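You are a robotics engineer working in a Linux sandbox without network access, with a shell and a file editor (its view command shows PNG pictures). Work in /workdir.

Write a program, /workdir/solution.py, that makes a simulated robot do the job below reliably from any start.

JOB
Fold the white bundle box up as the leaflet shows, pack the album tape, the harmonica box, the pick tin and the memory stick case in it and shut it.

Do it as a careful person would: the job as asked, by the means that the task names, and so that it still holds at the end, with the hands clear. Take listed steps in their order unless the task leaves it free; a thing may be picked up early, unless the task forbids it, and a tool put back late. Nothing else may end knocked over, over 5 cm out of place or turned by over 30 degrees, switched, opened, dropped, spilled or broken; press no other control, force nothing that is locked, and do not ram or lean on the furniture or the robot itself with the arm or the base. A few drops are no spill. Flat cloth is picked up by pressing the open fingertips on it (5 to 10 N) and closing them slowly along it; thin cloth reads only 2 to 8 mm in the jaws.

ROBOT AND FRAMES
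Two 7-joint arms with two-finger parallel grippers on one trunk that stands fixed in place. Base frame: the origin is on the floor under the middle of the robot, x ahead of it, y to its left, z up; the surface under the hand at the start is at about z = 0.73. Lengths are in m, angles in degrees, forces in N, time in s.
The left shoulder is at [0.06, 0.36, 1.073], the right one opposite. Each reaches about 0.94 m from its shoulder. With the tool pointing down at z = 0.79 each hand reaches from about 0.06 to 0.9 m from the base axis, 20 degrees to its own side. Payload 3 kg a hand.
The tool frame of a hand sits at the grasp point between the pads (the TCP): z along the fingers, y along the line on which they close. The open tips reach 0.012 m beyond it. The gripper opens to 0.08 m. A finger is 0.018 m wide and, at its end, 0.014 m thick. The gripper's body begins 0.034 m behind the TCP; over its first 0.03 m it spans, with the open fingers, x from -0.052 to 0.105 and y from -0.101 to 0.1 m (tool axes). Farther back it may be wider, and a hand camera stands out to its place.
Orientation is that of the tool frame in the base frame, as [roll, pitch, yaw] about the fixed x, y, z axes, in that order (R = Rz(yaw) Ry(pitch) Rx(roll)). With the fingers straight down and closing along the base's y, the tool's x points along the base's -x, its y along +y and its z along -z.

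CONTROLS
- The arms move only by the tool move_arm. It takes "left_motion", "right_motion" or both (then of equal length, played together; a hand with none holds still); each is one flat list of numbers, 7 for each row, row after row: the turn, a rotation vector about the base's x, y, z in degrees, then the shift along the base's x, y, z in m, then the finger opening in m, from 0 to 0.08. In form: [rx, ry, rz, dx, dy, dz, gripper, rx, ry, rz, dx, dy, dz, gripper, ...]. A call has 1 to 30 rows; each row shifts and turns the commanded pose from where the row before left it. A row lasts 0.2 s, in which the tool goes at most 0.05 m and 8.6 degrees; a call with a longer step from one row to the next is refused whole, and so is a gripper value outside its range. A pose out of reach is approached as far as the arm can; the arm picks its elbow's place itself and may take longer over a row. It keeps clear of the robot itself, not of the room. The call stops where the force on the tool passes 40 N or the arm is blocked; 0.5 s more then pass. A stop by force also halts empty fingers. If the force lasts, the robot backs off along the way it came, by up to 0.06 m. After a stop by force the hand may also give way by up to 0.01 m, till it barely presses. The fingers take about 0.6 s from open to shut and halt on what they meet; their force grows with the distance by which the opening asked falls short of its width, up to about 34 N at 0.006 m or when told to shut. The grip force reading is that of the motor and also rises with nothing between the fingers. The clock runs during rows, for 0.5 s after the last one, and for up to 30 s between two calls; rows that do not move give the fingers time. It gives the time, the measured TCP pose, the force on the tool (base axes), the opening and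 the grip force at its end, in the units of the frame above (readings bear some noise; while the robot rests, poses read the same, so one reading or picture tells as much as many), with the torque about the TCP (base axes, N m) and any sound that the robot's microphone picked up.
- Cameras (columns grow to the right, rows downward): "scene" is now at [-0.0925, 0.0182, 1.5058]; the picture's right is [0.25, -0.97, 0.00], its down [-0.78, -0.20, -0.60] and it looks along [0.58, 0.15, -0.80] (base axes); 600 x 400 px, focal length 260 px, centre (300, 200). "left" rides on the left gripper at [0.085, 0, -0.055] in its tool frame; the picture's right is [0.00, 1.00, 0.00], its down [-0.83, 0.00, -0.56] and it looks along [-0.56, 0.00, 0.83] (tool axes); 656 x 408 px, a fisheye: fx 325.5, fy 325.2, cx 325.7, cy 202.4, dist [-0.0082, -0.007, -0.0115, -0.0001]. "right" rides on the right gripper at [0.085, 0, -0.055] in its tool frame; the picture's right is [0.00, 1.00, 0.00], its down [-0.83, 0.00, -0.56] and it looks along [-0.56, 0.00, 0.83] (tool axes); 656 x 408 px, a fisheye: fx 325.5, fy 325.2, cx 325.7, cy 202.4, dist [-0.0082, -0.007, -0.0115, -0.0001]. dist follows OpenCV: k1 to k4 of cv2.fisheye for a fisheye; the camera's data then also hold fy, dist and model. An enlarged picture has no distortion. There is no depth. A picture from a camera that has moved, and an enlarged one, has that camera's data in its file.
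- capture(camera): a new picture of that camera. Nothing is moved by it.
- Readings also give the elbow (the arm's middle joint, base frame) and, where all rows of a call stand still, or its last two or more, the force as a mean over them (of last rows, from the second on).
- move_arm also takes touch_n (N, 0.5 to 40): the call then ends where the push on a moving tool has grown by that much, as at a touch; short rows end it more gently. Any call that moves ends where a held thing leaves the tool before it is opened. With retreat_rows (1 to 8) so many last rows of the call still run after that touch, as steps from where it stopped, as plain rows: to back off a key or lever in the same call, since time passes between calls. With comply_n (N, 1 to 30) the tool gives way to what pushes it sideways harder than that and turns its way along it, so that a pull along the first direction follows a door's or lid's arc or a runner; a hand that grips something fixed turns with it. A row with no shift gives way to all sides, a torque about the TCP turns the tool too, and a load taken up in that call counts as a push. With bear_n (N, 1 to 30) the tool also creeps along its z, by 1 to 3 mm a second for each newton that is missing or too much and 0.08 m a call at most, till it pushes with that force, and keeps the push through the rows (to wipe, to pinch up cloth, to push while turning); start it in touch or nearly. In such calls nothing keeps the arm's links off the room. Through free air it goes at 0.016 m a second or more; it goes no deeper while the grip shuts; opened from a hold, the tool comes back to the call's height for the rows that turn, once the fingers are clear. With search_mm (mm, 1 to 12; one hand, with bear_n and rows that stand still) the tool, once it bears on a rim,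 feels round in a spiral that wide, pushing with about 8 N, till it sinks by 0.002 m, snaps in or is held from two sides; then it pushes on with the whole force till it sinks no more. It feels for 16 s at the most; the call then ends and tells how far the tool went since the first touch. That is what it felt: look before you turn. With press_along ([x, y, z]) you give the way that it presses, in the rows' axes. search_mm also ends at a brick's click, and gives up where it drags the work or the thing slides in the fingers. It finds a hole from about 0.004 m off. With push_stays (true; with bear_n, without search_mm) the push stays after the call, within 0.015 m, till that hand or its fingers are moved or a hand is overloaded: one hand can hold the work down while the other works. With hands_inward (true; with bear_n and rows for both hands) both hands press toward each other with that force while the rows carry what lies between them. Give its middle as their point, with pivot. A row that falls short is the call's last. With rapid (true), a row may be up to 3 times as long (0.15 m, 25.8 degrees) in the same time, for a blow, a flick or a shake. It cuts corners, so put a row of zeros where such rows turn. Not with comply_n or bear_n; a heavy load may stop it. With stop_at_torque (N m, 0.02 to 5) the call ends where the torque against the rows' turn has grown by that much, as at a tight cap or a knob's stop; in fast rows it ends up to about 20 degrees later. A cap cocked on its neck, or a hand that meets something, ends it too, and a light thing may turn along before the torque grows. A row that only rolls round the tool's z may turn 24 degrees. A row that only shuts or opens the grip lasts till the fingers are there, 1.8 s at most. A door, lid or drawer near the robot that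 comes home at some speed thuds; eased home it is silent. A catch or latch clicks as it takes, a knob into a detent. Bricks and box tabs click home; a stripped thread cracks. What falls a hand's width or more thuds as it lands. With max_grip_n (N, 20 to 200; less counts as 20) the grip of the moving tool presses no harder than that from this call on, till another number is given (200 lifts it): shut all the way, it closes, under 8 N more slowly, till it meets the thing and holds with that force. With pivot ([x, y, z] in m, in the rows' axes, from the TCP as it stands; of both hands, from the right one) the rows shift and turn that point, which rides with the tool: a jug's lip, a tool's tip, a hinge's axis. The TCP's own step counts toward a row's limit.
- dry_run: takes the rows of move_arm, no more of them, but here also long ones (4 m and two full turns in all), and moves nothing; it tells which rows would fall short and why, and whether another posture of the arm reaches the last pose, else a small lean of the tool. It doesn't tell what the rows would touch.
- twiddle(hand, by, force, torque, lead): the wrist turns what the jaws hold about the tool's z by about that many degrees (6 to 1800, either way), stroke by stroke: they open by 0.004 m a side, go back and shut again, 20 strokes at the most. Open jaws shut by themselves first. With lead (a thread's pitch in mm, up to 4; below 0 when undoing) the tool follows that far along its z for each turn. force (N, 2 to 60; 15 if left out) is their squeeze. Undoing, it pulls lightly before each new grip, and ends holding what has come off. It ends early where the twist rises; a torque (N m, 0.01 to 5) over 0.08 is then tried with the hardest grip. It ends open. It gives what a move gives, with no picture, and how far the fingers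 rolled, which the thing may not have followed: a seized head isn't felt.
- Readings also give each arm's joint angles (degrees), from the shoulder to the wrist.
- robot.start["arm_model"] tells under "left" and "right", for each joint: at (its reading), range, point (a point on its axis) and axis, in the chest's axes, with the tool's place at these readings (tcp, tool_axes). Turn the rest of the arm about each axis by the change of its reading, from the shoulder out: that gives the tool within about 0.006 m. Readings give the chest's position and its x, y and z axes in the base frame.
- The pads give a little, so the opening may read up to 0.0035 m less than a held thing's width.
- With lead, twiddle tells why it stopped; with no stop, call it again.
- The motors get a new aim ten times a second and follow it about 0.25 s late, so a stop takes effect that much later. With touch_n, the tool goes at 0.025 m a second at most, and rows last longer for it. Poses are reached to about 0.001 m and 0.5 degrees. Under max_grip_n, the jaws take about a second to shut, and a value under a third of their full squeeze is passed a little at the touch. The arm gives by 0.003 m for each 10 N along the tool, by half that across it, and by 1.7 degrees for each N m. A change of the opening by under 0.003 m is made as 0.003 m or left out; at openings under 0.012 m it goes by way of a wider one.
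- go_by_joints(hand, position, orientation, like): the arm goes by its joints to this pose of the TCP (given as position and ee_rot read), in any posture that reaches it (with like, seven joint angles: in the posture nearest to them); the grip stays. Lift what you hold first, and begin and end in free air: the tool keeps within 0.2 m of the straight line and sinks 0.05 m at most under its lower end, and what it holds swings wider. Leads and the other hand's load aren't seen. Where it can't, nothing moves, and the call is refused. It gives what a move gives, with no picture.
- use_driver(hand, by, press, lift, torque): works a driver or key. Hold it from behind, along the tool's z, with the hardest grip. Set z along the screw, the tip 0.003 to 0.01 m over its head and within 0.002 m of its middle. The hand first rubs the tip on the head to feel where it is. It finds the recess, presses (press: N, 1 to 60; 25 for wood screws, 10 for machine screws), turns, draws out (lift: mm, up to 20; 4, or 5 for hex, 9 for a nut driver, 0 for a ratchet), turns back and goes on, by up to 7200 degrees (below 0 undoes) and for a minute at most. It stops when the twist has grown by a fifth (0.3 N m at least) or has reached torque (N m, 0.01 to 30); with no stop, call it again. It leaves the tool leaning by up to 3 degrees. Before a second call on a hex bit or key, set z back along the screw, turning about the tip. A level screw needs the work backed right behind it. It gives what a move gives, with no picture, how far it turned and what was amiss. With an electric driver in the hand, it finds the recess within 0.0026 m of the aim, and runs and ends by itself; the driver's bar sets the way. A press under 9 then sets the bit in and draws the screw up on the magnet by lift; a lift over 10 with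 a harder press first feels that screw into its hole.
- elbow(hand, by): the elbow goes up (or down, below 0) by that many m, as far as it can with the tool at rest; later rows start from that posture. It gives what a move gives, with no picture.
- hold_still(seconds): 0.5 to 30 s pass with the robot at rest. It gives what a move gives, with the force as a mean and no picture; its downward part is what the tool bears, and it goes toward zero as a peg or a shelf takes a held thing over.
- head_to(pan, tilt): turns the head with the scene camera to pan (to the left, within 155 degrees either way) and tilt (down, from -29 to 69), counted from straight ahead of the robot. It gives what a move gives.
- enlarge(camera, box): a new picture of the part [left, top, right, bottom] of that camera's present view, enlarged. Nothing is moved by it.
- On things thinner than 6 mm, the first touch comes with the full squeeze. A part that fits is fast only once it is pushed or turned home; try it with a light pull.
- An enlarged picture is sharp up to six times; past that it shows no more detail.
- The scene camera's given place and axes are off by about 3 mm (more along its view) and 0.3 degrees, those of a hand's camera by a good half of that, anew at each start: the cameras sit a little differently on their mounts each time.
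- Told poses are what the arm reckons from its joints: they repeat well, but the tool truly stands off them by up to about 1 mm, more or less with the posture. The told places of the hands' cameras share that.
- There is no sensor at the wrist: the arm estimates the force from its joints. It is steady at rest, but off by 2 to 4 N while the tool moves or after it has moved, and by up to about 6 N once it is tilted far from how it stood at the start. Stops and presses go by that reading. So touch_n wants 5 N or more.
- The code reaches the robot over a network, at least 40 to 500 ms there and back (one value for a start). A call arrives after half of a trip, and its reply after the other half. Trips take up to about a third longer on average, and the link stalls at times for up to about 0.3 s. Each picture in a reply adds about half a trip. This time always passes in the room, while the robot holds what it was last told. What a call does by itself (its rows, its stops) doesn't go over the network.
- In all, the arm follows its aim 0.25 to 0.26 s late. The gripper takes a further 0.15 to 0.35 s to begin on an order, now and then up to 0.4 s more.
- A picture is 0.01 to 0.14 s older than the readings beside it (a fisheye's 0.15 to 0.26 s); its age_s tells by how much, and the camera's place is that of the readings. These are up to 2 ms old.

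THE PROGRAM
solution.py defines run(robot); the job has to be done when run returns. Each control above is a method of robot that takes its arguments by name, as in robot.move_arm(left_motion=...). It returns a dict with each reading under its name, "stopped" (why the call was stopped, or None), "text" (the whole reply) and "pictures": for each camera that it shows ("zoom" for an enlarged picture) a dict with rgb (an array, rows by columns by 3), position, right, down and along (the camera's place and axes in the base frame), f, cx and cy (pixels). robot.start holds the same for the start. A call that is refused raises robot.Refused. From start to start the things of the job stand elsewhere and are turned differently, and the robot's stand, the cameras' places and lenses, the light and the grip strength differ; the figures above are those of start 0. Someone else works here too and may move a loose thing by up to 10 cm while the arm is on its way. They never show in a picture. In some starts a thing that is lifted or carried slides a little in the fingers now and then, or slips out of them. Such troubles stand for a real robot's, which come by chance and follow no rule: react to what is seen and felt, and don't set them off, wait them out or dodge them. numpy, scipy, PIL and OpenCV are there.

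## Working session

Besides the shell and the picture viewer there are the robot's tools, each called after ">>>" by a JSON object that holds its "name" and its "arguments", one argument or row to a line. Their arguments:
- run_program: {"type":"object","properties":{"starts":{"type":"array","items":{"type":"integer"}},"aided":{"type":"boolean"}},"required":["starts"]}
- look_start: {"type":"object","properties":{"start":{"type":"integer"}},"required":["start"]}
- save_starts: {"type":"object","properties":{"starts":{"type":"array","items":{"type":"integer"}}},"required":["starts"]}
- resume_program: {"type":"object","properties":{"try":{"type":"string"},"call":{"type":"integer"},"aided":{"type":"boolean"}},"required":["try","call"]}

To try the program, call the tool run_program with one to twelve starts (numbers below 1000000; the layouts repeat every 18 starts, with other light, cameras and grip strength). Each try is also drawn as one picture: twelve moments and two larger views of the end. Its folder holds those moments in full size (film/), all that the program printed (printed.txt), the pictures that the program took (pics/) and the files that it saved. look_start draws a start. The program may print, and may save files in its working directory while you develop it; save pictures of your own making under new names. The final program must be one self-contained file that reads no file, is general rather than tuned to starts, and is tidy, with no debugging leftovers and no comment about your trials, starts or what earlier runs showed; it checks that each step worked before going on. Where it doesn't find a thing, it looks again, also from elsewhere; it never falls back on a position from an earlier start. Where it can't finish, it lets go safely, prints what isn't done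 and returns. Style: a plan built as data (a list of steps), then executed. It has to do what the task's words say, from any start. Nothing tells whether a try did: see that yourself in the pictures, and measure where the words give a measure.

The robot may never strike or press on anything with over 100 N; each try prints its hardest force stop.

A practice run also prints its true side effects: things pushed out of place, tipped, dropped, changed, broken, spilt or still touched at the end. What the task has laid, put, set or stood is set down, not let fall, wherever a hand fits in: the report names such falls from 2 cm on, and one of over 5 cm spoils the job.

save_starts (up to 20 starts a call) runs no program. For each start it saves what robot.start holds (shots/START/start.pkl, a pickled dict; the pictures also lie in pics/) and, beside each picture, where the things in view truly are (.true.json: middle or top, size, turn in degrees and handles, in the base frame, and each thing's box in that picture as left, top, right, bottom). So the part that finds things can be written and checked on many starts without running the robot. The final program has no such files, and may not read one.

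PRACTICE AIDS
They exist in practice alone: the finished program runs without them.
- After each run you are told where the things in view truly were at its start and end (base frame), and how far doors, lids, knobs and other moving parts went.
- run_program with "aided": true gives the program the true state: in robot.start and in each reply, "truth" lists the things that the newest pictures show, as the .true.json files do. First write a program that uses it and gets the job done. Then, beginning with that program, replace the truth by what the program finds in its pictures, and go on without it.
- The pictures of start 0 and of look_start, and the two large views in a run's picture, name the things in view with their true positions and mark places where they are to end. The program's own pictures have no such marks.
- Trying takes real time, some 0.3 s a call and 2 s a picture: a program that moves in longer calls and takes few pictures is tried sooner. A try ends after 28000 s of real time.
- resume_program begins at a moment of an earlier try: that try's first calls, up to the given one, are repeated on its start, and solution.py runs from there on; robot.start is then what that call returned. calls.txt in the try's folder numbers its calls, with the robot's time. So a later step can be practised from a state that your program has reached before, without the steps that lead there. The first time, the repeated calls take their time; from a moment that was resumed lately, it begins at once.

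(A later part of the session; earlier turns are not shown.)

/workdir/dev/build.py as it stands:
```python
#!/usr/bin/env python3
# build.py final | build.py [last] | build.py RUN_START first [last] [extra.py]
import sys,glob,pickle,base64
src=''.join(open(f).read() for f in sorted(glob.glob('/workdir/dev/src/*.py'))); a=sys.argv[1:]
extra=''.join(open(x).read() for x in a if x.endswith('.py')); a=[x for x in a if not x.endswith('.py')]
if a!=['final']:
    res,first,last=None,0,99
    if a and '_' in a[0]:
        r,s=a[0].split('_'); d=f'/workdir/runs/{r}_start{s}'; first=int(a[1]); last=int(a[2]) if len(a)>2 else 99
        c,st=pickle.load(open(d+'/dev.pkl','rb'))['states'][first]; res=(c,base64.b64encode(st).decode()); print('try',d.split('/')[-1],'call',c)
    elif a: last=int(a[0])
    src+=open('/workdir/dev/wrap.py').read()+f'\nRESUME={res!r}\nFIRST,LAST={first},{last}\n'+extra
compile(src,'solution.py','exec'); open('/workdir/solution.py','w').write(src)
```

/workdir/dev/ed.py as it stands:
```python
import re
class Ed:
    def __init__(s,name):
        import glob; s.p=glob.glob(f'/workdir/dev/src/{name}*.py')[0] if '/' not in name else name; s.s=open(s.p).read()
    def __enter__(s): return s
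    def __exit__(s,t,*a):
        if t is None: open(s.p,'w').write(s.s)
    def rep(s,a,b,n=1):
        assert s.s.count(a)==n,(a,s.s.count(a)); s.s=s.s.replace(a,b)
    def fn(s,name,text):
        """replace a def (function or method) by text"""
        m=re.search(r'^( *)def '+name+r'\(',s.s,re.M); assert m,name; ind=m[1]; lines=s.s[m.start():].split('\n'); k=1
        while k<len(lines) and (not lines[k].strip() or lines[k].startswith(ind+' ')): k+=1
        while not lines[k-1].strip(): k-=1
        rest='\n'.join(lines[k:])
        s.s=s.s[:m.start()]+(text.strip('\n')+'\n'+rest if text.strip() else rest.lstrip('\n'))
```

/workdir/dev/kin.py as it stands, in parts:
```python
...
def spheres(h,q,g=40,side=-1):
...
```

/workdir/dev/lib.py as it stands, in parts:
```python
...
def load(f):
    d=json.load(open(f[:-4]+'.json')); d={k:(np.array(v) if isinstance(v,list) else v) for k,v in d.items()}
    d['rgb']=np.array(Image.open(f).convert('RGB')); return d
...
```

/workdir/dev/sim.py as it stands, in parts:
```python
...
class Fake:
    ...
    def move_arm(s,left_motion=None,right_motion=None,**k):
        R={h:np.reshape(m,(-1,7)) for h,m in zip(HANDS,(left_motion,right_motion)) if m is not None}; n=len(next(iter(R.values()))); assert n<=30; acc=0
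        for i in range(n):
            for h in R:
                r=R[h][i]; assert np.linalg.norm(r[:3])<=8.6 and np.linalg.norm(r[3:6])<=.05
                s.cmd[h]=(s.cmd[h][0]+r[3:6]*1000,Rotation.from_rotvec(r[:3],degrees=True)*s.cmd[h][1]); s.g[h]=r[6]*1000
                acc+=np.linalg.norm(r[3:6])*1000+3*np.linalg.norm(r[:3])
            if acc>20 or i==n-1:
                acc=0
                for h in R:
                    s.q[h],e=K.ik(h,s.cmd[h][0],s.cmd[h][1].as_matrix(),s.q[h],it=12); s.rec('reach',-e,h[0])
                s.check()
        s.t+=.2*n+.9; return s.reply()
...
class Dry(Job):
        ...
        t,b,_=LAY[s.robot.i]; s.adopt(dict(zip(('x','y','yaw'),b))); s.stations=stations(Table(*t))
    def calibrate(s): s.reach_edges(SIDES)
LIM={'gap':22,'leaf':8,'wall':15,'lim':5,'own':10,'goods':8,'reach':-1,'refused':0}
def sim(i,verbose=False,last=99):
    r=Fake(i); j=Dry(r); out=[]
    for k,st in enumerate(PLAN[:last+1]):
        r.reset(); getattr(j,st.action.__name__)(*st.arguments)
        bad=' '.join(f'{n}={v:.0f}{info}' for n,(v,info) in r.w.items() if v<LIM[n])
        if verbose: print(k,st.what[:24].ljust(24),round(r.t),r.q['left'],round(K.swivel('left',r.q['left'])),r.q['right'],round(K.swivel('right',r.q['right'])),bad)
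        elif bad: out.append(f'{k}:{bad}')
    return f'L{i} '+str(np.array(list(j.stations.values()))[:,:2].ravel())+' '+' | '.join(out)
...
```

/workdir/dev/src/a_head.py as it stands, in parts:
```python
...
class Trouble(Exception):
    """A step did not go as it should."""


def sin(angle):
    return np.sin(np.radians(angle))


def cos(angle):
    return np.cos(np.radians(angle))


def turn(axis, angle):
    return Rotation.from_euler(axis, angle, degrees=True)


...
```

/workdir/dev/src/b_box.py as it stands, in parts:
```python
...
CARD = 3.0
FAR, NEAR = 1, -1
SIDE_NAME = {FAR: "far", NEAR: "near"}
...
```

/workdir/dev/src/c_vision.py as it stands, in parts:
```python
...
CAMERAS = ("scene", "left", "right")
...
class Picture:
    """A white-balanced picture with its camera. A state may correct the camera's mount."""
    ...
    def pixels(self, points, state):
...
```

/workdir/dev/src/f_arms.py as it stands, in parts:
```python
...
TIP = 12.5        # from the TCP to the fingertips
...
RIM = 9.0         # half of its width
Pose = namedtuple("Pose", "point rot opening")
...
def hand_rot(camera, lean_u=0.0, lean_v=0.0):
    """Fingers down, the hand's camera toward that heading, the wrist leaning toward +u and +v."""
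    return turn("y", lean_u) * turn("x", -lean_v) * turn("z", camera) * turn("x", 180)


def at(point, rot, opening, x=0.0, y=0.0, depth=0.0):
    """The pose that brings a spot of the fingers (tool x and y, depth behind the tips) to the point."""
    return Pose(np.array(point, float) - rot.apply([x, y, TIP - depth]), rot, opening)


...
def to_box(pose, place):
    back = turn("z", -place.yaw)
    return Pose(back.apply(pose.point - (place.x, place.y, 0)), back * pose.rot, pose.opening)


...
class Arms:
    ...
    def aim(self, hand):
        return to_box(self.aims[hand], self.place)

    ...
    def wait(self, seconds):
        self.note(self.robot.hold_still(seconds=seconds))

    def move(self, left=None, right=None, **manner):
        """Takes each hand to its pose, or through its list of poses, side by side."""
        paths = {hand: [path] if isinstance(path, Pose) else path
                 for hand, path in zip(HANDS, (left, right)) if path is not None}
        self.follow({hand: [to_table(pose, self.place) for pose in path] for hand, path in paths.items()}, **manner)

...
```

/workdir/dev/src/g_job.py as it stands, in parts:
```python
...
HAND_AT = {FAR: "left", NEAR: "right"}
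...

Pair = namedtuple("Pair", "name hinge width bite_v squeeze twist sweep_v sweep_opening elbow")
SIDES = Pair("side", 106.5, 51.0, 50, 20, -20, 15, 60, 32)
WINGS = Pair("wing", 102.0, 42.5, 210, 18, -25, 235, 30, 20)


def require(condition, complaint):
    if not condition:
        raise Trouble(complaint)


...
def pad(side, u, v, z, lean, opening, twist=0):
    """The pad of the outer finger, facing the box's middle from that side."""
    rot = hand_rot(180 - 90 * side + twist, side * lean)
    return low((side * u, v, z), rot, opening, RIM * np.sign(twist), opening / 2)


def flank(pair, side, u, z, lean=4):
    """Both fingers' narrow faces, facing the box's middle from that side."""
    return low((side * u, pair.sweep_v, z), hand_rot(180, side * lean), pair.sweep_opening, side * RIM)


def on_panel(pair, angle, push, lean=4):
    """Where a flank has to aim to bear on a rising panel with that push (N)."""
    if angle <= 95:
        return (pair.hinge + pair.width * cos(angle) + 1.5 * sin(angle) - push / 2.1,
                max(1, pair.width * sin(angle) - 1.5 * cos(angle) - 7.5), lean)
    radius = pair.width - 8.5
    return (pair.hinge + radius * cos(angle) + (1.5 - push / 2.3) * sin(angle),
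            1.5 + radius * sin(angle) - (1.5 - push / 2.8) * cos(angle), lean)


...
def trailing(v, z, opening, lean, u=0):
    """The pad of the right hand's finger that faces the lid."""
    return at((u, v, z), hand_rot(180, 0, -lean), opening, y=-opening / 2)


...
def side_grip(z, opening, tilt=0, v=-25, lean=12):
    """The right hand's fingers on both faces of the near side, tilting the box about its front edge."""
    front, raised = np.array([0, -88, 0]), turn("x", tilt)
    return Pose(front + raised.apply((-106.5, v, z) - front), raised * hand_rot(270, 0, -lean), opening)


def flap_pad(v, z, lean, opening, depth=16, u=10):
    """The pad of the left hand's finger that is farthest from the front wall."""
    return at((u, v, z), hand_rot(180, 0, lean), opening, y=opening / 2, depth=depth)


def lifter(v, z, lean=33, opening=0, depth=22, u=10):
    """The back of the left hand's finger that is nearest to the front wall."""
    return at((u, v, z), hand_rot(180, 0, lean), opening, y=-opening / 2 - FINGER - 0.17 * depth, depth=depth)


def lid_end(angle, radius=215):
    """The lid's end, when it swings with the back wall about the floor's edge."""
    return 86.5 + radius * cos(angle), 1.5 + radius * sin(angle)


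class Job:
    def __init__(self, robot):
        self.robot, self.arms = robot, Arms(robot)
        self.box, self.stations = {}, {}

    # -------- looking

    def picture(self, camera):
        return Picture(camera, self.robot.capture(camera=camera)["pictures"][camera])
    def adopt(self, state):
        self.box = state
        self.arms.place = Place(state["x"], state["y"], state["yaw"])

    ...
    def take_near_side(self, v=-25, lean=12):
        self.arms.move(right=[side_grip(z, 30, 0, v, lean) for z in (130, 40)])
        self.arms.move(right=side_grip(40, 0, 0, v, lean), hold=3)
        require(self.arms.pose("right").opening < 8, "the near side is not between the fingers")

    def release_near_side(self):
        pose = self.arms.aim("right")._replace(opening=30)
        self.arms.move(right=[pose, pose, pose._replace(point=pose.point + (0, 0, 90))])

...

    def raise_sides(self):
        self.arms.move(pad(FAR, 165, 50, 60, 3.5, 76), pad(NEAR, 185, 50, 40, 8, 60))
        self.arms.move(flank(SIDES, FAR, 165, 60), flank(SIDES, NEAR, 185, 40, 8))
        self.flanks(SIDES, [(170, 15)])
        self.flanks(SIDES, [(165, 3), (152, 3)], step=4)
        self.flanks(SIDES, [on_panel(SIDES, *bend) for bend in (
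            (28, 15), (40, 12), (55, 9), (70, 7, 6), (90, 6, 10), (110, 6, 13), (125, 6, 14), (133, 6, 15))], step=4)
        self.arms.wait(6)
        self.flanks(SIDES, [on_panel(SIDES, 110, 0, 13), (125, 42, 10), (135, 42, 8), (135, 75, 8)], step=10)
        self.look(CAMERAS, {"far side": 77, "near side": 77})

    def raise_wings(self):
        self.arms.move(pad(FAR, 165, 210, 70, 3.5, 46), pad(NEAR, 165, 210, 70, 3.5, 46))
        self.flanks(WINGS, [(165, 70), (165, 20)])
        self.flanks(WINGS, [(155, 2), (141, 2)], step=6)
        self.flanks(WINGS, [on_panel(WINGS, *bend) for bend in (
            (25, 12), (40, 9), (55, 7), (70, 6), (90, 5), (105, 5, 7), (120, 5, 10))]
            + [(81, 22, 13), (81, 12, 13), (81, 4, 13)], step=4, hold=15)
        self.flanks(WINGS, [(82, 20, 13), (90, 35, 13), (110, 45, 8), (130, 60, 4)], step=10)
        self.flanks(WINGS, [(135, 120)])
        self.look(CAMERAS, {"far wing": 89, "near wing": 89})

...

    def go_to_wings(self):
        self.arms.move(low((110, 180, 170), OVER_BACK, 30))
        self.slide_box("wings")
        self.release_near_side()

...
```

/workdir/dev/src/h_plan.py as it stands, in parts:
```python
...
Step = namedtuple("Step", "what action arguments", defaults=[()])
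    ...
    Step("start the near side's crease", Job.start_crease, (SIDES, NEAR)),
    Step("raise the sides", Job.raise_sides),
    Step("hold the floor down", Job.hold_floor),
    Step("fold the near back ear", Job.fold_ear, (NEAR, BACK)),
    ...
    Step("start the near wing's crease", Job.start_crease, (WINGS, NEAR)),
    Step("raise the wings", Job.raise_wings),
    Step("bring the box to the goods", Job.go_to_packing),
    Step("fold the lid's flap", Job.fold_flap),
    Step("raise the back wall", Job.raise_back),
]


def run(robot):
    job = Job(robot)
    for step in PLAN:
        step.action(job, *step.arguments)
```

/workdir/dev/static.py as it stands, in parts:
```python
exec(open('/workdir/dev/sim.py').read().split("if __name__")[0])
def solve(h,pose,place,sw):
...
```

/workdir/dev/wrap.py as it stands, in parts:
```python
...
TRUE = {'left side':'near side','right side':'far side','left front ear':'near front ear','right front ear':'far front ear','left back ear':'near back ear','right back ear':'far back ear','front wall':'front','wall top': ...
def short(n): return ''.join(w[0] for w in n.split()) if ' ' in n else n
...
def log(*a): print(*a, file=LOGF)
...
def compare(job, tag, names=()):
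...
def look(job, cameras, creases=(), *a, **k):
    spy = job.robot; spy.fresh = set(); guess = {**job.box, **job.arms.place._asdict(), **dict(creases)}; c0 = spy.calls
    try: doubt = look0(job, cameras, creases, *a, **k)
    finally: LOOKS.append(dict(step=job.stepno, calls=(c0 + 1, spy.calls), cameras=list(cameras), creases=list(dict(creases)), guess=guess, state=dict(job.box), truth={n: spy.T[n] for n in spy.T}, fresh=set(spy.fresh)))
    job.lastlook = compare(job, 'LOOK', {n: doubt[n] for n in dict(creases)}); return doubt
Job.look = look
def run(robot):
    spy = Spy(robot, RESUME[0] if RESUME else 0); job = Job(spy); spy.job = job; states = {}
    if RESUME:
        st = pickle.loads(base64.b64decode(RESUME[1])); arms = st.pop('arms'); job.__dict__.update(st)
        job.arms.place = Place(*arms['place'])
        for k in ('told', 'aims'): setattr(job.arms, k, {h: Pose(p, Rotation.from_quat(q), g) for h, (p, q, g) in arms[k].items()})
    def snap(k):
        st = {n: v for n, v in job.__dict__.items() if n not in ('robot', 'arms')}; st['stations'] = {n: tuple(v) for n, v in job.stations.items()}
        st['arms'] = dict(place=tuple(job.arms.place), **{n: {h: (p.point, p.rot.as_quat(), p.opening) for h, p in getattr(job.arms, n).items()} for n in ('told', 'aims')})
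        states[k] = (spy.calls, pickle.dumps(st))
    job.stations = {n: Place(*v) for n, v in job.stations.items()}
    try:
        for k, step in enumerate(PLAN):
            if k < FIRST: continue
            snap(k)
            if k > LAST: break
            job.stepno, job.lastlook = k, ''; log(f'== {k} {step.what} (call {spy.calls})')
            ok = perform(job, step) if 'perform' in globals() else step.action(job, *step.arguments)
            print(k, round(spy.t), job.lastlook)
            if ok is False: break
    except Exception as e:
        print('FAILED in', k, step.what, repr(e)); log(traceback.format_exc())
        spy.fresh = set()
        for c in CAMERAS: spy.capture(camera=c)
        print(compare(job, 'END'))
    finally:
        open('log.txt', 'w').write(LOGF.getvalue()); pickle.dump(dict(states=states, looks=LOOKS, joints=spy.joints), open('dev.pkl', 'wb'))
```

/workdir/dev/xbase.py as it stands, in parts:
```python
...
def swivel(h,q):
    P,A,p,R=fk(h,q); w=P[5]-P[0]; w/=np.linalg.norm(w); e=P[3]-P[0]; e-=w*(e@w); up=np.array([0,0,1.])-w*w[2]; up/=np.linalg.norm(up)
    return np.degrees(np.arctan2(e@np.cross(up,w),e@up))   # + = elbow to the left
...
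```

View /tmp/a.png

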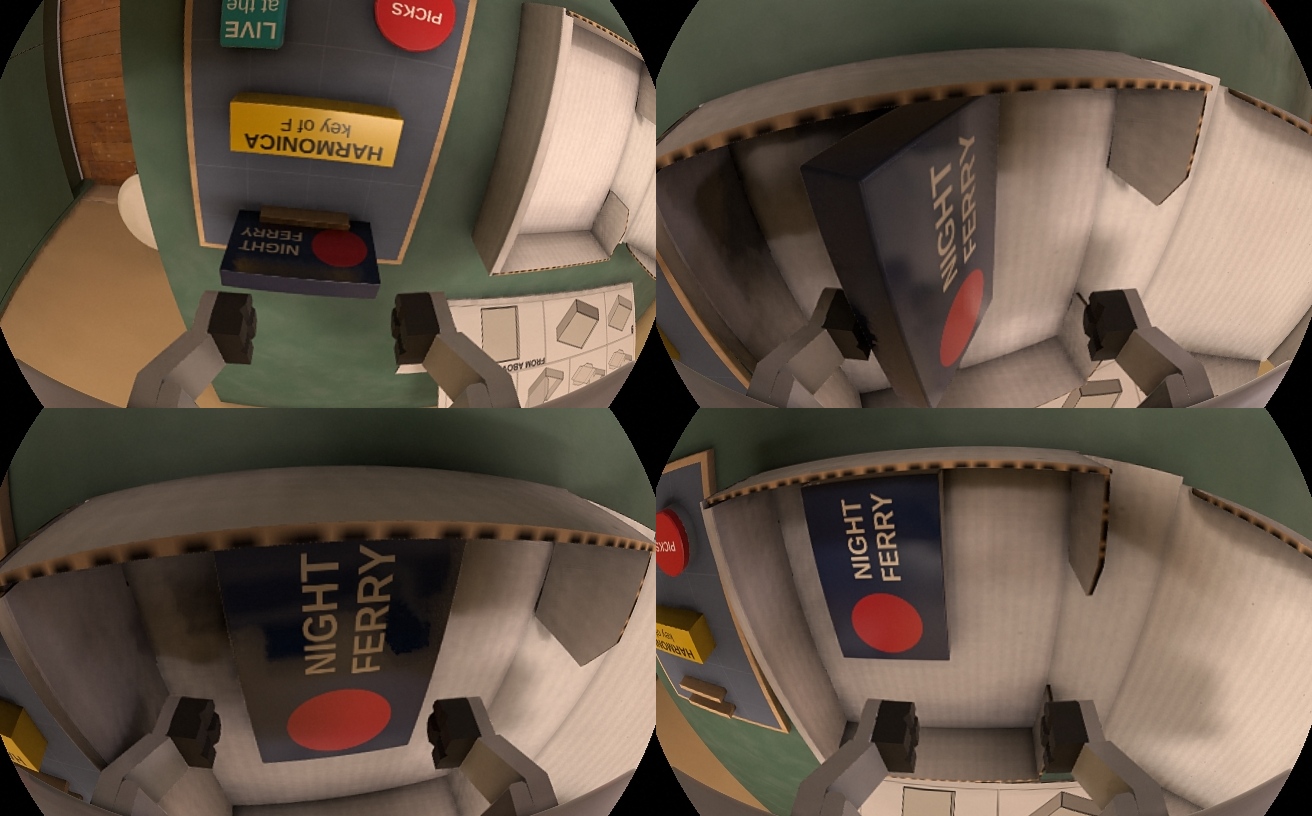

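```bash
cd /workdir/dev; export OMP_NUM_THREADS=1; cat > src/e_goods.py <<'E'


# ---------------------------------------------------------------- the goods

Good = namedtuple("Good", "name length width height u v camera")
TAPE = Good("album tape", 109, 17, 69, -37, -18, 180)
HARMONICA = Good("harmonica box", 108, 34, 24, -37, 55, 180)
TIN = Good("pick tin", 50, 50, 18, 50, 46, 205)
CASE = Good("memory stick case", 70, 38, 17, 57, -26, 180)
Found = namedtuple("Found", "x y yaw floor width height")
E
python3 - <<'E'
from ed import Ed
with Ed('a_') as e:
    e.rep('''    """A step did not go as it should."""
''','''    """A step broke off on its way."""


class Unfinished(Trouble):
    """A step ran to its end, but did not bring about what it should."""
''')
with Ed('g_') as e:
    e.rep('''Pair = namedtuple("Pair", "name hinge width bite_v squeeze twist sweep_v sweep_opening elbow")
SIDES = Pair("side", 106.5, 51.0, 50, 20, -20, 15, 60, 32)
WINGS = Pair("wing", 102.0, 42.5, 210, 18, -25, 235, 30, 20)
''','''Pair = namedtuple("Pair", "name hinge width bite_v squeeze twist sweep_v sweep_opening elbow bend rest")
SIDES = Pair("side", 106.5, 51.0, 50, 20, -20, 15, 60, 32, 140, 82)
WINGS = Pair("wing", 102.0, 42.5, 210, 18, -25, 235, 30, 20, 168, 92)
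''')
    e.rep('''        raise Trouble(complaint)
''','''        raise Unfinished(complaint)
''')
    e.fn('on_panel','''
def on_panel(pair, angle, push):
    """Where a flank has to aim to bear on a rising panel with that push (N)."""
    if angle <= 95:
        return (pair.hinge + pair.width * cos(angle) + 1.5 * sin(angle) - push / 2.1,
                max(1, pair.width * sin(angle) - 1.5 * cos(angle) - 7.5))
    radius = pair.width - 8.5
    return (pair.hinge + radius * cos(angle) + (1.5 - push / 2.3) * sin(angle),
            1.5 + radius * sin(angle) - (1.5 - push / 2.8) * cos(angle))
''')
    e.fn('flanks','')
    e.fn('raise_wings','')
    e.fn('raise_sides','''
    def turn_hands(self, pair):
        """Turns the hands from their pads to their flanks."""
        edge = pair.hinge + pair.width
        self.arms.move([pad(FAR, edge + 12, pair.bite_v, 70, 3.5, 76), flank(pair, FAR, edge + 12, 70)],
                       [pad(NEAR, edge + 28, pair.bite_v, 60, 8, 60), flank(pair, NEAR, edge + 28, 60, 8)])

    def raise_panel(self, pair, side):
        """One hand sweeps a panel up and far over, while the other backs the box low on the opposite side."""
        arms, edge = self.arms, pair.hinge + pair.width
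        name, opposite = (f"{SIDE_NAME[way]} {pair.name}" for way in (side, -side))
        upright = self.box[opposite] > 60
        stop, height, lean = (pair.hinge + 1.5, max(3, pair.width - 41), 12) if upright else (edge - 1, 3, 4)

        def flanks(spot, back, lift=0):
            return flank(pair, side, *spot), flank(pair, -side, stop + back, height + lift, lean)

        def go(path, **manner):
            arms.move(**dict(zip((HAND_AT[side], HAND_AT[-side]), map(list, zip(*path)))), **manner)

        start = max(22, self.box[name] + 8)
        go([flanks((edge + 12, 70), 22, 60), flanks((edge + 12, 15), 16, 10)])
        go([flanks((edge + 8, 3), 9), flanks(on_panel(pair, start - 8, 8), -4)], step=4)
        bends = [(angle, np.interp(angle, (25, 40, 70, 90), (14, 11, 7, 6)))
                 for angle in (28, 40, 55, 70, 90, 110, 125, 140, 155, 168) if start <= angle <= pair.bend]
        go([flanks(on_panel(pair, angle, push), -push / 2.1) for angle, push in bends], step=4)
        arms.wait(5)
        go([*(flanks(on_panel(pair, angle, 0), 2) for angle in (140, 110)),
            flanks((pair.hinge + 20, pair.width - 8), 10), flanks((edge, pair.width - 8), 20),
            flanks((edge, 75), 25, 70)], step=12)
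        self.look(CAMERAS, {name: pair.rest})
        require(self.box[name] > pair.rest - 14, f"the {name} does not stay up")
''')
    e.rep('''    def go_to_wings(self):''','''    def go_to_wings(self):''')
    e.s+='''
    # -------- packing

    def find_good(self, good):
        raise NotImplementedError

    def pick(self, good, found):
        """Grips the thing from above and lifts it. Gives the height of the TCP over its underside."""
        arms = self.arms
        grip = TIP + (found.height - 20 if found.height > 40 else found.height / 2 - 1)
        opening = min(80, found.width + 26)
        arms.move(right=[self.over(good, found, z, opening) for z in (grip + 75, grip + 25)])
        arms.move(right=self.over(good, found, grip, opening), step=8)
        arms.move(right=self.over(good, found, grip, found.width - 8), hold=3)
        if abs(arms.pose("right").opening - found.width) > 4:
            raise Trouble(f"the {good.name} is not between the fingers")
        arms.move(right=self.over(good, found, grip + 62, found.width - 8), step=20, carrying=True)
        return grip

    def over(self, good, found, z, opening):
        """The right hand ready to grip a thing, at that height over its underside."""
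        heading = 200 if good is TIN else (found.yaw - 140) % 180 + 140
        return to_box(Pose(np.array([found.x, found.y, found.floor + z]), hand_rot(heading), opening), self.arms.place)

    def set_down(self, good, found, grip):
        def pose(z, opening):
            return Pose(np.array([good.u, good.v, CARD + grip + z]), hand_rot(good.camera), opening)

        arms = self.arms
        arms.move(right=[pose(z, found.width - 8) for z in (68, 10)], step=25, carrying=True)
        arms.move(right=pose(0, found.width - 8), step=4, hold=1, carrying=True)
        arms.move(right=pose(0, found.width + 7), hold=2)
        arms.move(right=pose(90, found.width + 7), step=15)

    def lay_down(self, good, found, grip):
        """Stands the tape aslant in the box, lowers it onto its face with one finger and slides it forward."""
        def slanting(z, lean, opening=found.width - 8):
            return at((good.u, 5, CARD + z), hand_rot(180, 0, -lean), opening, y=-found.width / 2, depth=TIP - grip)

        def behind(v, z):
            return Pose(np.array([good.u, v, z]), hand_rot(180), 0)

        arms = self.arms
        arms.move(right=[slanting(68, 0), slanting(12, 21)], step=25, carrying=True)
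        arms.move(right=slanting(-0.5, 21), step=4, hold=1, carrying=True)
        arms.move(right=slanting(0, 21, 70), hold=1)
        arms.move(right=trailing(-53, 26, 70, 8, good.u), step=4, spin=3)
        arms.move(right=[behind(-10, 90)._replace(opening=70), behind(65, 90), behind(65, 27)])
        arms.move(right=behind(good.v + 45, 25), step=6)
        arms.move(right=[behind(good.v + 50, 30), behind(good.v + 50, 110)])

    def pack(self, good):
        found = self.find_good(good)
        grip = self.pick(good, found)
        (self.lay_down if found.height > 40 else self.set_down)(good, found, grip)
        self.find_good(good, True)

    # -------- shutting

    def raise_lid(self):
        """Swings the back wall upright and the lid forward, till its flap hangs over the front wall."""
        def on_lid(angle, radius, lean=33):
            return lifter(86.5 - radius * sin(angle) + 1.5 * cos(angle), 52.5 + radius * cos(angle) + 1.5 * sin(angle),
                          lean, 80, 0, 0)

        arms = self.arms
        arms.move(lifter(335, 220, 20, 80, u=0), side_grip(130, 30, 0, -50, 28))
        self.look(CAMERAS)
        self.take_near_side(-50, 28)
        arms.move([lifter(335, 110, 33, 80, u=0), lifter(310, 110, 33, 80, u=0)], side_grip(36, 0, 0, -50, 28))
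        arms.move([lifter(*lid_end(swing), 33, 80, u=0) for swing in (32, 50, 65, 80, 90, 100)], step=16, hold=1)
        arms.move([on_lid(30, 130), on_lid(42, 102)], step=10)
        arms.move(right=side_grip(42, 20, 0, -50, 28), hold=2)
        arms.move(right=[side_grip(80, 20, 0, -80, 28), Pose(np.array([-100, -190, 110]), hand_rot(270, 0, -20), 60),
                         tucker(-170, 80)], step=25)
        arms.move([on_lid(55, 82, 30), straddle(29, 97), straddle(29)], step=6, spin=3, hold=1)
        self.look(["right", "scene"], {"back": 90, "lid": 66, "flap": 58})

    def shut_lid(self):
        """Bends the flap in with the right hand, and presses the lid home with the left."""
        arms = self.arms
        back = arms.aim("left").point[1] - straddle(29, 0).point[1]
        arms.move(right=tucker(-120, 72), step=15)
        arms.move(right=[tucker(*spot) for spot in ((-100, 71), (-89, 65), (-79, 60), (-70, 58))], step=4)
        arms.move([straddle(24, back), straddle(20, back)], step=3, spin=1.5, hold=1)
        arms.move(right=tucker(-105, 62), step=8)
        arms.move([straddle(10, back), straddle(6.5, back)], step=3, spin=1.5, hold=5)
        arms.move([straddle(10, back + 6, 50), straddle(10, back + 30, 160)], [tucker(-115, 70), tucker(-170, 150)], step=15)
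        self.look(CAMERAS, {"back": 90, "lid": 90, "flap": 88})
'''
    e.rep('''class Job:''','''def straddle(lean, v=92, z=40):
    """The open left hand astride the box's back edge: one pad behind the back wall, one on the lid."""
    return flap_pad(v, z, lean, 80, 0, 0)


def tucker(v, z):
    """The right fingers' narrow faces, facing the lid."""
    return at((0, v, z), hand_rot(270, 0, -23), 60, -RIM)


class Job:''')
with Ed('h_') as e:
    e.rep('''    Step("raise the sides", Job.raise_sides),
''','''    Step("turn the hands for the sides", Job.turn_hands, (SIDES,)),
    Step("raise the far side", Job.raise_panel, (SIDES, FAR)),
    Step("raise the near side", Job.raise_panel, (SIDES, NEAR)),
''')
    e.rep('''    Step("raise the wings", Job.raise_wings),
''','''    Step("turn the hands for the wings", Job.turn_hands, (WINGS,)),
    Step("raise the far wing", Job.raise_panel, (WINGS, FAR)),
    Step("raise the near wing", Job.raise_panel, (WINGS, NEAR)),
''')
    e.rep('''Job.raise_back),
''','''Job.raise_back),
    Step("pack the album tape", Job.pack, (TAPE,)),
    Step("pack the harmonica box", Job.pack, (HARMONICA,)),
    Step("pack the pick tin", Job.pack, (TIN,)),
    Step("pack the memory stick case", Job.pack, (CASE,)),
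    Step("swing the lid over the box", Job.raise_lid),
    Step("tuck the flap in and shut the lid", Job.shut_lid),
''')
with Ed('/workdir/dev/sim.py') as e:
    e.rep('''    def calibrate(s)''','''    def find_good(s,g,packed=False):
        t=s.robot.T[g.name]; f=Found(1000*t['centre'][0],1000*t['centre'][1],t['yaw']+90*(g is CASE),9,g.width,g.height); s.robot.width=g.width
        if not packed: s.robot.goods.remove(g.name); s.arms.move(right=s.over(g,f,150,45))
        return f
    def calibrate(s)''')
    e.rep("s.g[h]=r[6]*1000","s.g[h]=r[6]*1000+8*(h=='right' and abs(r[6]*1000+8-getattr(s,'width',-99))<.1)")
with Ed('/workdir/dev/wrap.py') as e:
    e.rep('''job.lastlook = compare(job, 'LOOK', {n: doubt[n] for n in dict(creases)}); return doubt
''','''job.lastlook = compare(job, 'LOOK', {n: doubt[n] for n in dict(creases)})
    if CHEAT and spy.T:
        b = spy.T['white bundle box']; st = dict(job.box); fixed = []
        if 'white bundle box' in spy.fresh and (np.hypot(st['x'] - 1000 * b['centre'][0], st['y'] - 1000 * b['centre'][1]) > 4 or abs(st['yaw'] - b['yaw']) > 1.5):
            st.update(x=1000 * b['centre'][0] + .7, y=1000 * b['centre'][1] - 1, yaw=b['yaw']); fixed.append('place')
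        for n in TRUE.values():
            if n in spy.fresh and abs(spy.T[n]['now'] - st.get(n, 0)) > 5: st[n] = spy.T[n]['now']; fixed += [short(n)] * (n in dict(creases))
        job.adopt(st)
        if fixed: job.lastlook += ' FIXED ' + ','.join(fixed)
    return doubt
CHEAT = True
def cheat_good(job, good, packed=False):
    spy = job.robot; a = job.arms
    def get():
        t = spy.T[good.name]; flat = good is TAPE and abs(t['tilt']) < 20
        return Found(1000 * t['centre'][0], 1000 * t['centre'][1], t['yaw'] + 90 * (good is CASE), 9, *((69, 17) if flat else (good.width, good.height)))
    if not packed:
        f = get()
        if good is TAPE:
            m = np.mean([spy.T[g.name]['centre'] for g in (TAPE, HARMONICA, TIN, CASE)], 0) * 1000
            px = Picture('scene', spy.start['pictures']['scene'] if 'scene' in spy.start['pictures'] else spy.capture(camera='scene')['pictures']['scene']).pixels(np.array([m[0], m[1], 20]), job.box)
            spy.enlarge(camera='scene', box=[int(px[0] - 90), int(px[1] - 60), int(px[0] + 90), int(px[1] + 60)])
            a.move(right=to_box(Pose(np.array([m[0] - 60, m[1], 200]), hand_rot(180), 60), a.place)); time.sleep(.3); spy.capture(camera='right')
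        a.move(right=job.over(good, get(), 150, 60))
    time.sleep(.3); spy.capture(camera='right'); f = get(); t = spy.T[good.name]
    GOODS.append(dict(call=spy.calls, name=good.name, packed=packed, state=dict(job.box), truth=dict(spy.T)))
    job.lastlook = f"{turn('z', -a.place.yaw).apply(np.array(t['centre']) * 1000 - (a.place.x, a.place.y, 730))} yaw {t['yaw'] - a.place.yaw:.0f} tilt {t['tilt']}"; log('   GOOD', job.lastlook)
    return f
GOODS = []
if not hasattr(Job, 'search_good'): Job.find_good = cheat_good
''')
    e.rep("joints=spy.joints)","joints=spy.joints, goods=GOODS)")
E
time python3 sim.py all
```

```text
L0 [522. 256. 592. 181. 510. 141.] 3:gap=22wrist/l7 | 7:gap=21fore/l7 | 15:gap=10box/body
L1 [434. 200. 501. 125. 510.  85.] 15:gap=10box/body | 30:wall=12l7
L2 [486.  84. 553.   9. 510. -31.] 15:gap=10box/body
L3 [450. 176. 520. 101. 510.  61.] 15:gap=10box/body
L4 [402. 280. 472. 205. 497. 165.] 15:gap=10box/body | 24:wall=7l7 | 25:wall=9l7 | 30:wall=-24l7
L5 [470. 116. 540.  41. 510.   1.] 10:wall=11elbow | 15:gap=10box/body | 30:wall=8l7
L6 [482. 196. 549. 121. 510.  81.] 15:gap=10box/body
L7 [410. 252. 480. 177. 505. 137.] 15:gap=10box/body
L8 [518. 304. 588. 229. 510. 189.] 3:gap=19fore/l7 | 4:gap=14fore/l7 | 7:gap=20fore/l7 | 15:gap=10box/body | 18:gap=21wrist/l7 | 22:reach=-2r
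L9 [514. 248. 584. 173. 510. 133.] 15:gap=10box/body
L10 [550. 248. 620. 173. 529. 133.] 3:gap=20fore/l7 | 4:gap=17fore/l7 | 7:gap=15fore/l7 | 15:gap=10box/body
L11 [522. 160. 592.  85. 510.  45.] 3:gap=22wrist/l7 | 15:gap=10box/body
L12 [526. 256. 596. 181. 529. 141.] 3:gap=22wrist/l7 | 7:gap=20fore/l7 | 15:gap=10box/body
L13 [462. 116. 532.  41. 510.   1.] 15:gap=10box/body
L14 [498. 140. 568.  65. 510.  25.] 15:gap=10box/body
L15 [462. 264. 532. 189. 510. 149.] 15:gap=10box/body
L16 [482. 148. 549.  73. 510.  33.] 15:gap=10box/body
L17 [538. 220. 608. 145. 529. 105.] 3:gap=22wrist/l7 | 7:gap=19fore/l7 | 15:gap=10box/body
real	0m43.930s
user	1m23.010s
sys	0m0.161s
```

```bash
cd /workdir/dev; export OMP_NUM_THREADS=1; python3 - <<'E'
from ed import Ed
with Ed('g_') as e:
    e.fn('raise_back','''
    def lid_swing(self):
        """The angle at which the lid's end stands over the floor's back edge."""
        back, lid = self.box["back"], self.box["back"] + self.box["lid"]
        return np.degrees(np.arctan2(51 * sin(back) + 163 * sin(lid), 51 * cos(back) + 163 * cos(lid)))

    def raise_back(self):
        arms = self.arms
        v, z = lid_end(max(8, self.lid_swing() - 1))
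        arms.move([lifter(v + 38, z), lifter(v + 3, z)])
        arms.move([lifter(*lid_end(swing)) for swing in np.linspace(self.lid_swing() + 7, 102, 7)], step=16, hold=1)
        arms.move([*(lifter(*lid_end(swing)) for swing in (80, 60, 45)), lifter(295, 150), lifter(295, 200, 15)], step=25)
        self.release_near_side()
        self.look(CAMERAS, {"back": 35, "lid": 8})
''')
    e.rep('''        arms.move(lifter(335, 220, 20, 80, u=0), side_grip(130, 30, 0, -50, 28))
''','''        v, z = lid_end(self.lid_swing() - 11)
        arms.move(lifter(v + 20, z + 110, 20, 80, u=0), side_grip(130, 30, 0, -50, 28))
''')
    e.rep('''        arms.move([lifter(335, 110, 33, 80, u=0), lifter(310, 110, 33, 80, u=0)], side_grip(36, 0, 0, -50, 28))
        arms.move([lifter(*lid_end(swing), 33, 80, u=0) for swing in (32, 50, 65, 80, 90, 100)], step=16, hold=1)
''','''        arms.move(lifter(v + 20, z, 33, 80, u=0), side_grip(36, 0, 0, -50, 28))
        arms.move([lifter(*lid_end(swing), 33, 80, u=0) for swing in np.linspace(self.lid_swing() - 9, 100, 6)],
                  step=16, hold=1)
''')
E
./build.py
```

```text
(no output)
```

>>> {"name": "run_program", "arguments": {
  "starts": [4,8],
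  "aided": true
}}

```text
start 4: the program ran to its end; ended at 39 s after 29 calls; force stops 0; side effects: none; picture: runs/083_start4/film.png
truly, at the start (base frame, m): white bundle box middle [0.462, 0.224, 0.731], turned 17.0 degrees; album tape middle [0.536, -0.065, 0.773], turned -78.0 degrees; white bundle box inside top [0.461, 0.226, 0.733], turned 17.0 degrees; harmonica box middle [0.448, -0.083, 0.751], turned -78.0 degrees; pick tin middle [0.354, -0.051, 0.748], turned -78.0 degrees; memory stick case middle [0.373, -0.144, 0.747], turned -78.0 degrees; white bundle box right back ear middle [0.554, 0.37, 0.731], turned to 0.0 degrees (shut 90.0, open 0.0); white bundle box right side middle [0.588, 0.264, 0.731], turned to 0.0 degrees (shut 90.0, open 0.0); box leaflet middle [0.741, 0.329, 0.863], turned -90.0 degrees; white bundle box back wall middle [0.428, 0.331, 0.731], turned to -0.0 degrees (shut 90.0, open 0.0); white bundle box right lid wing middle [0.511, 0.473, 0.731], turned to 0.0 degrees (shut 90.0, open 0.0); white bundle box lid middle [0.396, 0.433, 0.731], turned to 0.0 degrees (shut 90.0, open 0.0); white bundle box right front ear middle [0.621, 0.156, 0.731], turned to -0.0 degrees (shut 90.0, open 0.0); white bundle box front wall middle [0.495, 0.117, 0.731], turned to -0.0 degrees (shut 90.0, open 0.0); white bundle box left back ear middle [0.302, 0.291, 0.731], turned to 0.0 degrees (shut 90.0, open 0.0); white bundle box wall top middle [0.504, 0.089, 0.731], turned to -0.0 degrees (shut 90.0, open 0.0)
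truly, at the end (base frame, m): white bundle box middle [0.404, 0.28, 0.732], turned 2.0 degrees; album tape middle [0.536, -0.065, 0.773], turned -78.0 degrees; white bundle box inside top [0.404, 0.282, 0.733], turned 2.0 degrees; harmonica box middle [0.448, -0.083, 0.751], turned -78.0 degrees; pick tin middle [0.354, -0.051, 0.748], turned -78.0 degrees; memory stick case middle [0.373, -0.144, 0.747], turned -78.0 degrees; white bundle box left side middle [0.272, 0.276, 0.732], turned to 0.0 degrees (shut 90.0, open 0.0); white bundle box right side middle [0.537, 0.284, 0.732], turned to 0.1 degrees (shut 90.0, open 0.0); white bundle box right back ear middle [0.533, 0.396, 0.732], turned to 0.0 degrees (shut 90.0, open 0.0); white bundle box left front ear middle [0.276, 0.164, 0.732], turned to 0.1 degrees (shut 90.0, open 0.0); white bundle box left back ear middle [0.269, 0.388, 0.732], turned to 0.0 degrees (shut 90.0, open 0.0); white bundle box back wall middle [0.401, 0.392, 0.732], turned to -0.0 degrees (shut 90.0, open 0.0); white bundle box right front ear middle [0.54, 0.171, 0.732], turned to 0.2 degrees (shut 90.0, open 0.0); box leaflet middle [0.741, 0.329, 0.863], turned -90.0 degrees; white bundle box right lid wing middle [0.52, 0.506, 0.732], turned to 0.6 degrees (shut 90.0, open 0.0); white bundle box front wall middle [0.408, 0.168, 0.732], turned to -0.0 degrees (shut 90.0, open 0.0)
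truly, parts that move: white bundle box right back ear turns from 90 (shut) to 0 (open) degrees: 0 at the start, 0 to 0 on the way, 0 at the end; white bundle box right side turns from 90 (shut) to 0 (open) degrees: 0 at the start, 0 to 0.1 on the way, 0.1 at the end; white bundle box back wall turns from 90 (shut) to 0 (open) degrees: -0 at the start, -0 to -0 on the way, -0 at the end; white bundle box right lid wing turns from 90 (shut) to 0 (open) degrees: 0 at the start, 0 to 0.6 on the way, 0.6 at the end; white bundle box lid turns from 90 (shut) to 0 (open) degrees: 0 at the start, 0 to 0 on the way, 0 at the end; white bundle box right front ear turns from 90 (shut) to 0 (open) degrees: -0 at the start, -0 to 0.2 on the way, 0.2 at the end; white bundle box front wall turns from 90 (shut) to 0 (open) degrees: -0 at the start, -0 to -0 on the way, -0 at the end; white bundle box left back ear turns from 90 (shut) to 0 (open) degrees: 0 at the start, 0 to 0 on the way, 0 at the end
0 0 
1 25 err 1.9 -0.6 yaw 1.3/2
FAILED in 2 calibrate the cameras Trouble('the right hand fell short of its pose')
err 1.9 -0.6 yaw 1.3/2

start 8: the program ran to its end; ended at 95 s after 70 calls; force stops 0; side effects: none; picture: runs/083_start8/film.png
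truly, at the start (base frame, m): white bundle box middle [0.561, 0.267, 0.731], turned -2.0 degrees; album tape middle [0.572, -0.175, 0.773], turned -173.0 degrees; white bundle box inside top [0.562, 0.269, 0.733], turned -2.0 degrees; harmonica box middle [0.561, -0.085, 0.751], turned -173.0 degrees; pick tin middle [0.599, 0.005, 0.748], turned -173.0 degrees; memory stick case middle [0.505, -0.007, 0.747], turned -173.0 degrees; bundle goods board middle [0.56, -0.08, 0.742], turned -173.0 degrees; white bundle box front wall middle [0.558, 0.155, 0.731], turned to -0.0 degrees (shut 90.0, open 0.0); white bundle box wall top middle [0.557, 0.126, 0.731], turned to -0.0 degrees (shut 90.0, open 0.0); white bundle box left side middle [0.429, 0.271, 0.731], turned to 0.0 degrees (shut 90.0, open 0.0); white bundle box back wall middle [0.565, 0.379, 0.731], turned to -0.0 degrees (shut 90.0, open 0.0); white bundle box right side middle [0.694, 0.263, 0.731], turned to 0.0 degrees (shut 90.0, open 0.0); white bundle box inner wall middle [0.556, 0.097, 0.731], turned to -0.0 degrees (shut 90.0, open 0.0); white bundle box left front ear middle [0.426, 0.158, 0.731], turned to -0.0 degrees (shut 90.0, open 0.0); white bundle box right front ear middle [0.69, 0.15, 0.731], turned to -0.0 degrees (shut 90.0, open 0.0); white bundle box left back ear middle [0.433, 0.383, 0.731], turned to 0.0 degrees (shut 90.0, open 0.0)
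truly, at the end (base frame, m): white bundle box middle [0.509, 0.307, 0.732], turned 0.0 degrees; album tape middle [0.572, -0.175, 0.773], turned -173.0 degrees; white bundle box inside top [0.509, 0.308, 0.733], turned 0.0 degrees; harmonica box middle [0.561, -0.085, 0.751], turned -173.0 degrees; pick tin middle [0.599, 0.005, 0.748], turned -173.0 degrees; memory stick case middle [0.505, -0.007, 0.747], turned -173.0 degrees; white bundle box right side middle [0.633, 0.307, 0.751], turned to 48.0 degrees (shut 90.0, open 0.0); white bundle box left side middle [0.378, 0.306, 0.737], turned to 12.6 degrees (shut 90.0, open 0.0); white bundle box right back ear middle [0.632, 0.419, 0.751], turned to 0.0 degrees (shut 90.0, open 0.0); white bundle box left back ear middle [0.377, 0.418, 0.737], turned to 0.1 degrees (shut 90.0, open 0.0); white bundle box right front ear middle [0.633, 0.194, 0.75], turned to 0.0 degrees (shut 90.0, open 0.0); white bundle box left front ear middle [0.378, 0.194, 0.737], turned to 0.1 degrees (shut 90.0, open 0.0); box leaflet middle [0.879, 0.3, 0.863], turned -89.0 degrees; white bundle box back wall middle [0.509, 0.419, 0.732], turned to -0.2 degrees (shut 90.0, open 0.0); white bundle box left lid wing middle [0.387, 0.529, 0.732], turned to 1.4 degrees (shut 90.0, open 0.0); white bundle box right lid wing middle [0.63, 0.53, 0.732], turned to 0.1 degrees (shut 90.0, open 0.0)
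truly, parts that move: white bundle box front wall turns from 90 (shut) to 0 (open) degrees: -0 at the start, -0 to 0.4 on the way, 0.2 at the end; white bundle box wall top turns from 90 (shut) to 0 (open) degrees: -0 at the start, -0 to 0.2 on the way, 0.2 at the end; white bundle box left side turns from 90 (shut) to 0 (open) degrees: 0 at the start, 0 to 32 on the way, 12.6 at the end; white bundle box back wall turns from 90 (shut) to 0 (open) degrees: -0 at the start, -0.2 to 1.9 on the way, -0.2 at the end; white bundle box right side turns from 90 (shut) to 0 (open) degrees: 0 at the start, 0 to 85.6 on the way, 48 at the end; white bundle box inner wall turns from 90 (shut) to 0 (open) degrees: -0 at the start, -0 to -0 on the way, 0 at the end; white bundle box left front ear turns from 90 (shut) to 0 (open) degrees: -0 at the start, -0 to 0.1 on the way, 0.1 at the end; white bundle box right front ear turns from 90 (shut) to 0 (open) degrees: -0 at the start, -0 to -0 on the way, 0 at the end
0 0 
1 21 err -0.3 -1.0 yaw -0.4/0
2 31 
3 51 err 0.3 -1.0 yaw 0.0/0 fs=16~1/16
4 70 err 1.2 -1.4 yaw 0.2/0 ns=10~3/12
5 75 
FAILED in 6 raise the far side Unfinished('the far side does not stay up')
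err 2.0 -1.4 yaw 0.2/0
```

```bash
cd /workdir; grep -A9 "== 2" runs/083_start4/log.txt | cut -c1-330; grep -A9 "== 6" runs/083_start8/log.txt | cut -c1-260; cd dev; python3 - <<'E'
import pickle,numpy as np,kin as K
np.set_printoptions(precision=1,suppress=True,linewidth=200)
d=pickle.load(open('../runs/083_start4/dev.pkl','rb'))
for c,r in d['joints'][-3:]:
    ql,qr=np.array(r['left_joint angles']),np.array(r['right_joint angles'])
    print(c,ql,qr,K.swivel('left',ql),K.swivel('right',qr),K.gap(K.spheres('left',ql,76),K.spheres('right',qr,60)))
E
```

```text
== 2 calibrate the cameras (call 18)
   22 go_b t30.8 l p[133.5  50.4 100.6] f[-0.4  0.1 -0.6] g0.0 r p[ -27.1 -103.9  142. ] f[-1.5  0.2  0.7] g0.0 
   23 move t33.4 l p[133.5  50.3 100.5] f[-0.4  0.4 -0.7] g76.0 r p[ -27.  -103.9  142. ] f[-1.4  0.1  0.7] g0.0 
   24 go_b t35.4 l p[133.3  50.1 100.6] f[-0.4 -0.2 -0.2] g76.0 r p[-174.6  -58.9  103.8] f[-0.9  1.2  2.3] g0.0 
   25 move t36.9 l p[133.4  50.  100.6] f[-0.3 -0.3 -0.3] g76.0 r p[-173.7  -58.8  102.9] f[ 1.2  0.6 -0.3] g60.0 
   26 move t38.0 l p[133.3  49.7 100.5] f[-0.9 -0.2 -0.7] g76.0 r p[-170.7  -28.8   94.7] f[-0.2 -0.3  0.7] g60.0 right hand out of reach, approached as far as the arm can: row 2 (row 2: the arm would meet the other arm; short by 0.031 m and 0.
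Traceback (most recent call last):
  File "solution.py", line 1149, in run
    ok = perform(job, step) if 'perform' in globals() else step.action(job, *step.arguments)
                                                           ~~~~~~~~~~~^^^^^^^^^^^^^^^^^^^^^^
== 6 raise the far side (call 59)
   60 move t76.3 l p[178.8  14.8  27.1] f[ 1.2 -0.8  0.5] g59.8 r p[-181.6   15.3   24.4] f[-1.1 -0.9 -2. ] g59.8 
   61 move t78.5 l p[164.2  15.3  18.9] f[6.7 0.9 0.9] g60.0 r p[-165.4   15.5   14.9] f[-6.6 -1.9  0.6] g60.0 
   62 move t85.1 l p[97.1 16.9 49.6] f[37.7  1.   5.2] g59.8 r p[-182.3   18.7   14.2] f[-32.5  -4.    2.8] g60.0 
   63 hold t90.6 l p[96.6 16.8 49.2] f[36.7  0.6  4.9] g59.8 r p[-182.8   18.8   14.1] f[-33.5  -4.6   2.4] g60.0 
   64 move t94.2 l p[166.1  15.4  86.9] f[ 1.3  0.4 -0.2] g59.8 r p[-191.6   14.6   85. ] f[ 1.2 -1.6 -1.7] g59.8 
   LOOK 67 err 2.0 -1.4 yaw 0.2/0 fs=51~1/48
Traceback (most recent call last):
  File "solution.py", line 1149, in run
    ok = perform(job, step) if 'perform' in globals() else step.action(job, *step.arguments)
24 [-65.8  39.8  64.9 134.7 -54.9  45.3 -48.2] [ 63.9  29.3  10.3 116.8 -23.2  33.8  20.8] 35.55221402114071 -5.022494247972192 (33, 'sh', 'l7')
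25 [-65.8  39.8  64.9 134.7 -54.9  45.3 -48.2] [ 63.8  29.5  10.3 116.7 -23.2  33.8  20.8] 35.55221402114071 -5.054654730643596 (33, 'sh', 'l7')
26 [-65.8  39.8  64.9 134.8 -54.9  45.3 -48.2] [ 64.9  34.3  10.3 109.6 -23.1  36.2  20.7] 35.55498742145427 -5.792008564250736 (11, 'sh', 'l7')
```

```bash
cd /workdir; ls runs/083_start8/film; python3 - <<'E'
from PIL import Image
import glob
fs=sorted(glob.glob('/workdir/runs/083_start8/film/*.png'))
im=Image.open(fs[10]); print(im.size); im.crop((120,100,400,290)).resize((1120,760),Image.LANCZOS).save('/tmp/a.png')
E
```

```text
00_0s.png
01_5s.png
02_14s.png
03_21s.png
04_29s.png
05_40s.png
06_51s.png
07_62s.png
08_71s.png
09_85s.png
10_95s.png
11_95s.png
(640, 400)
```

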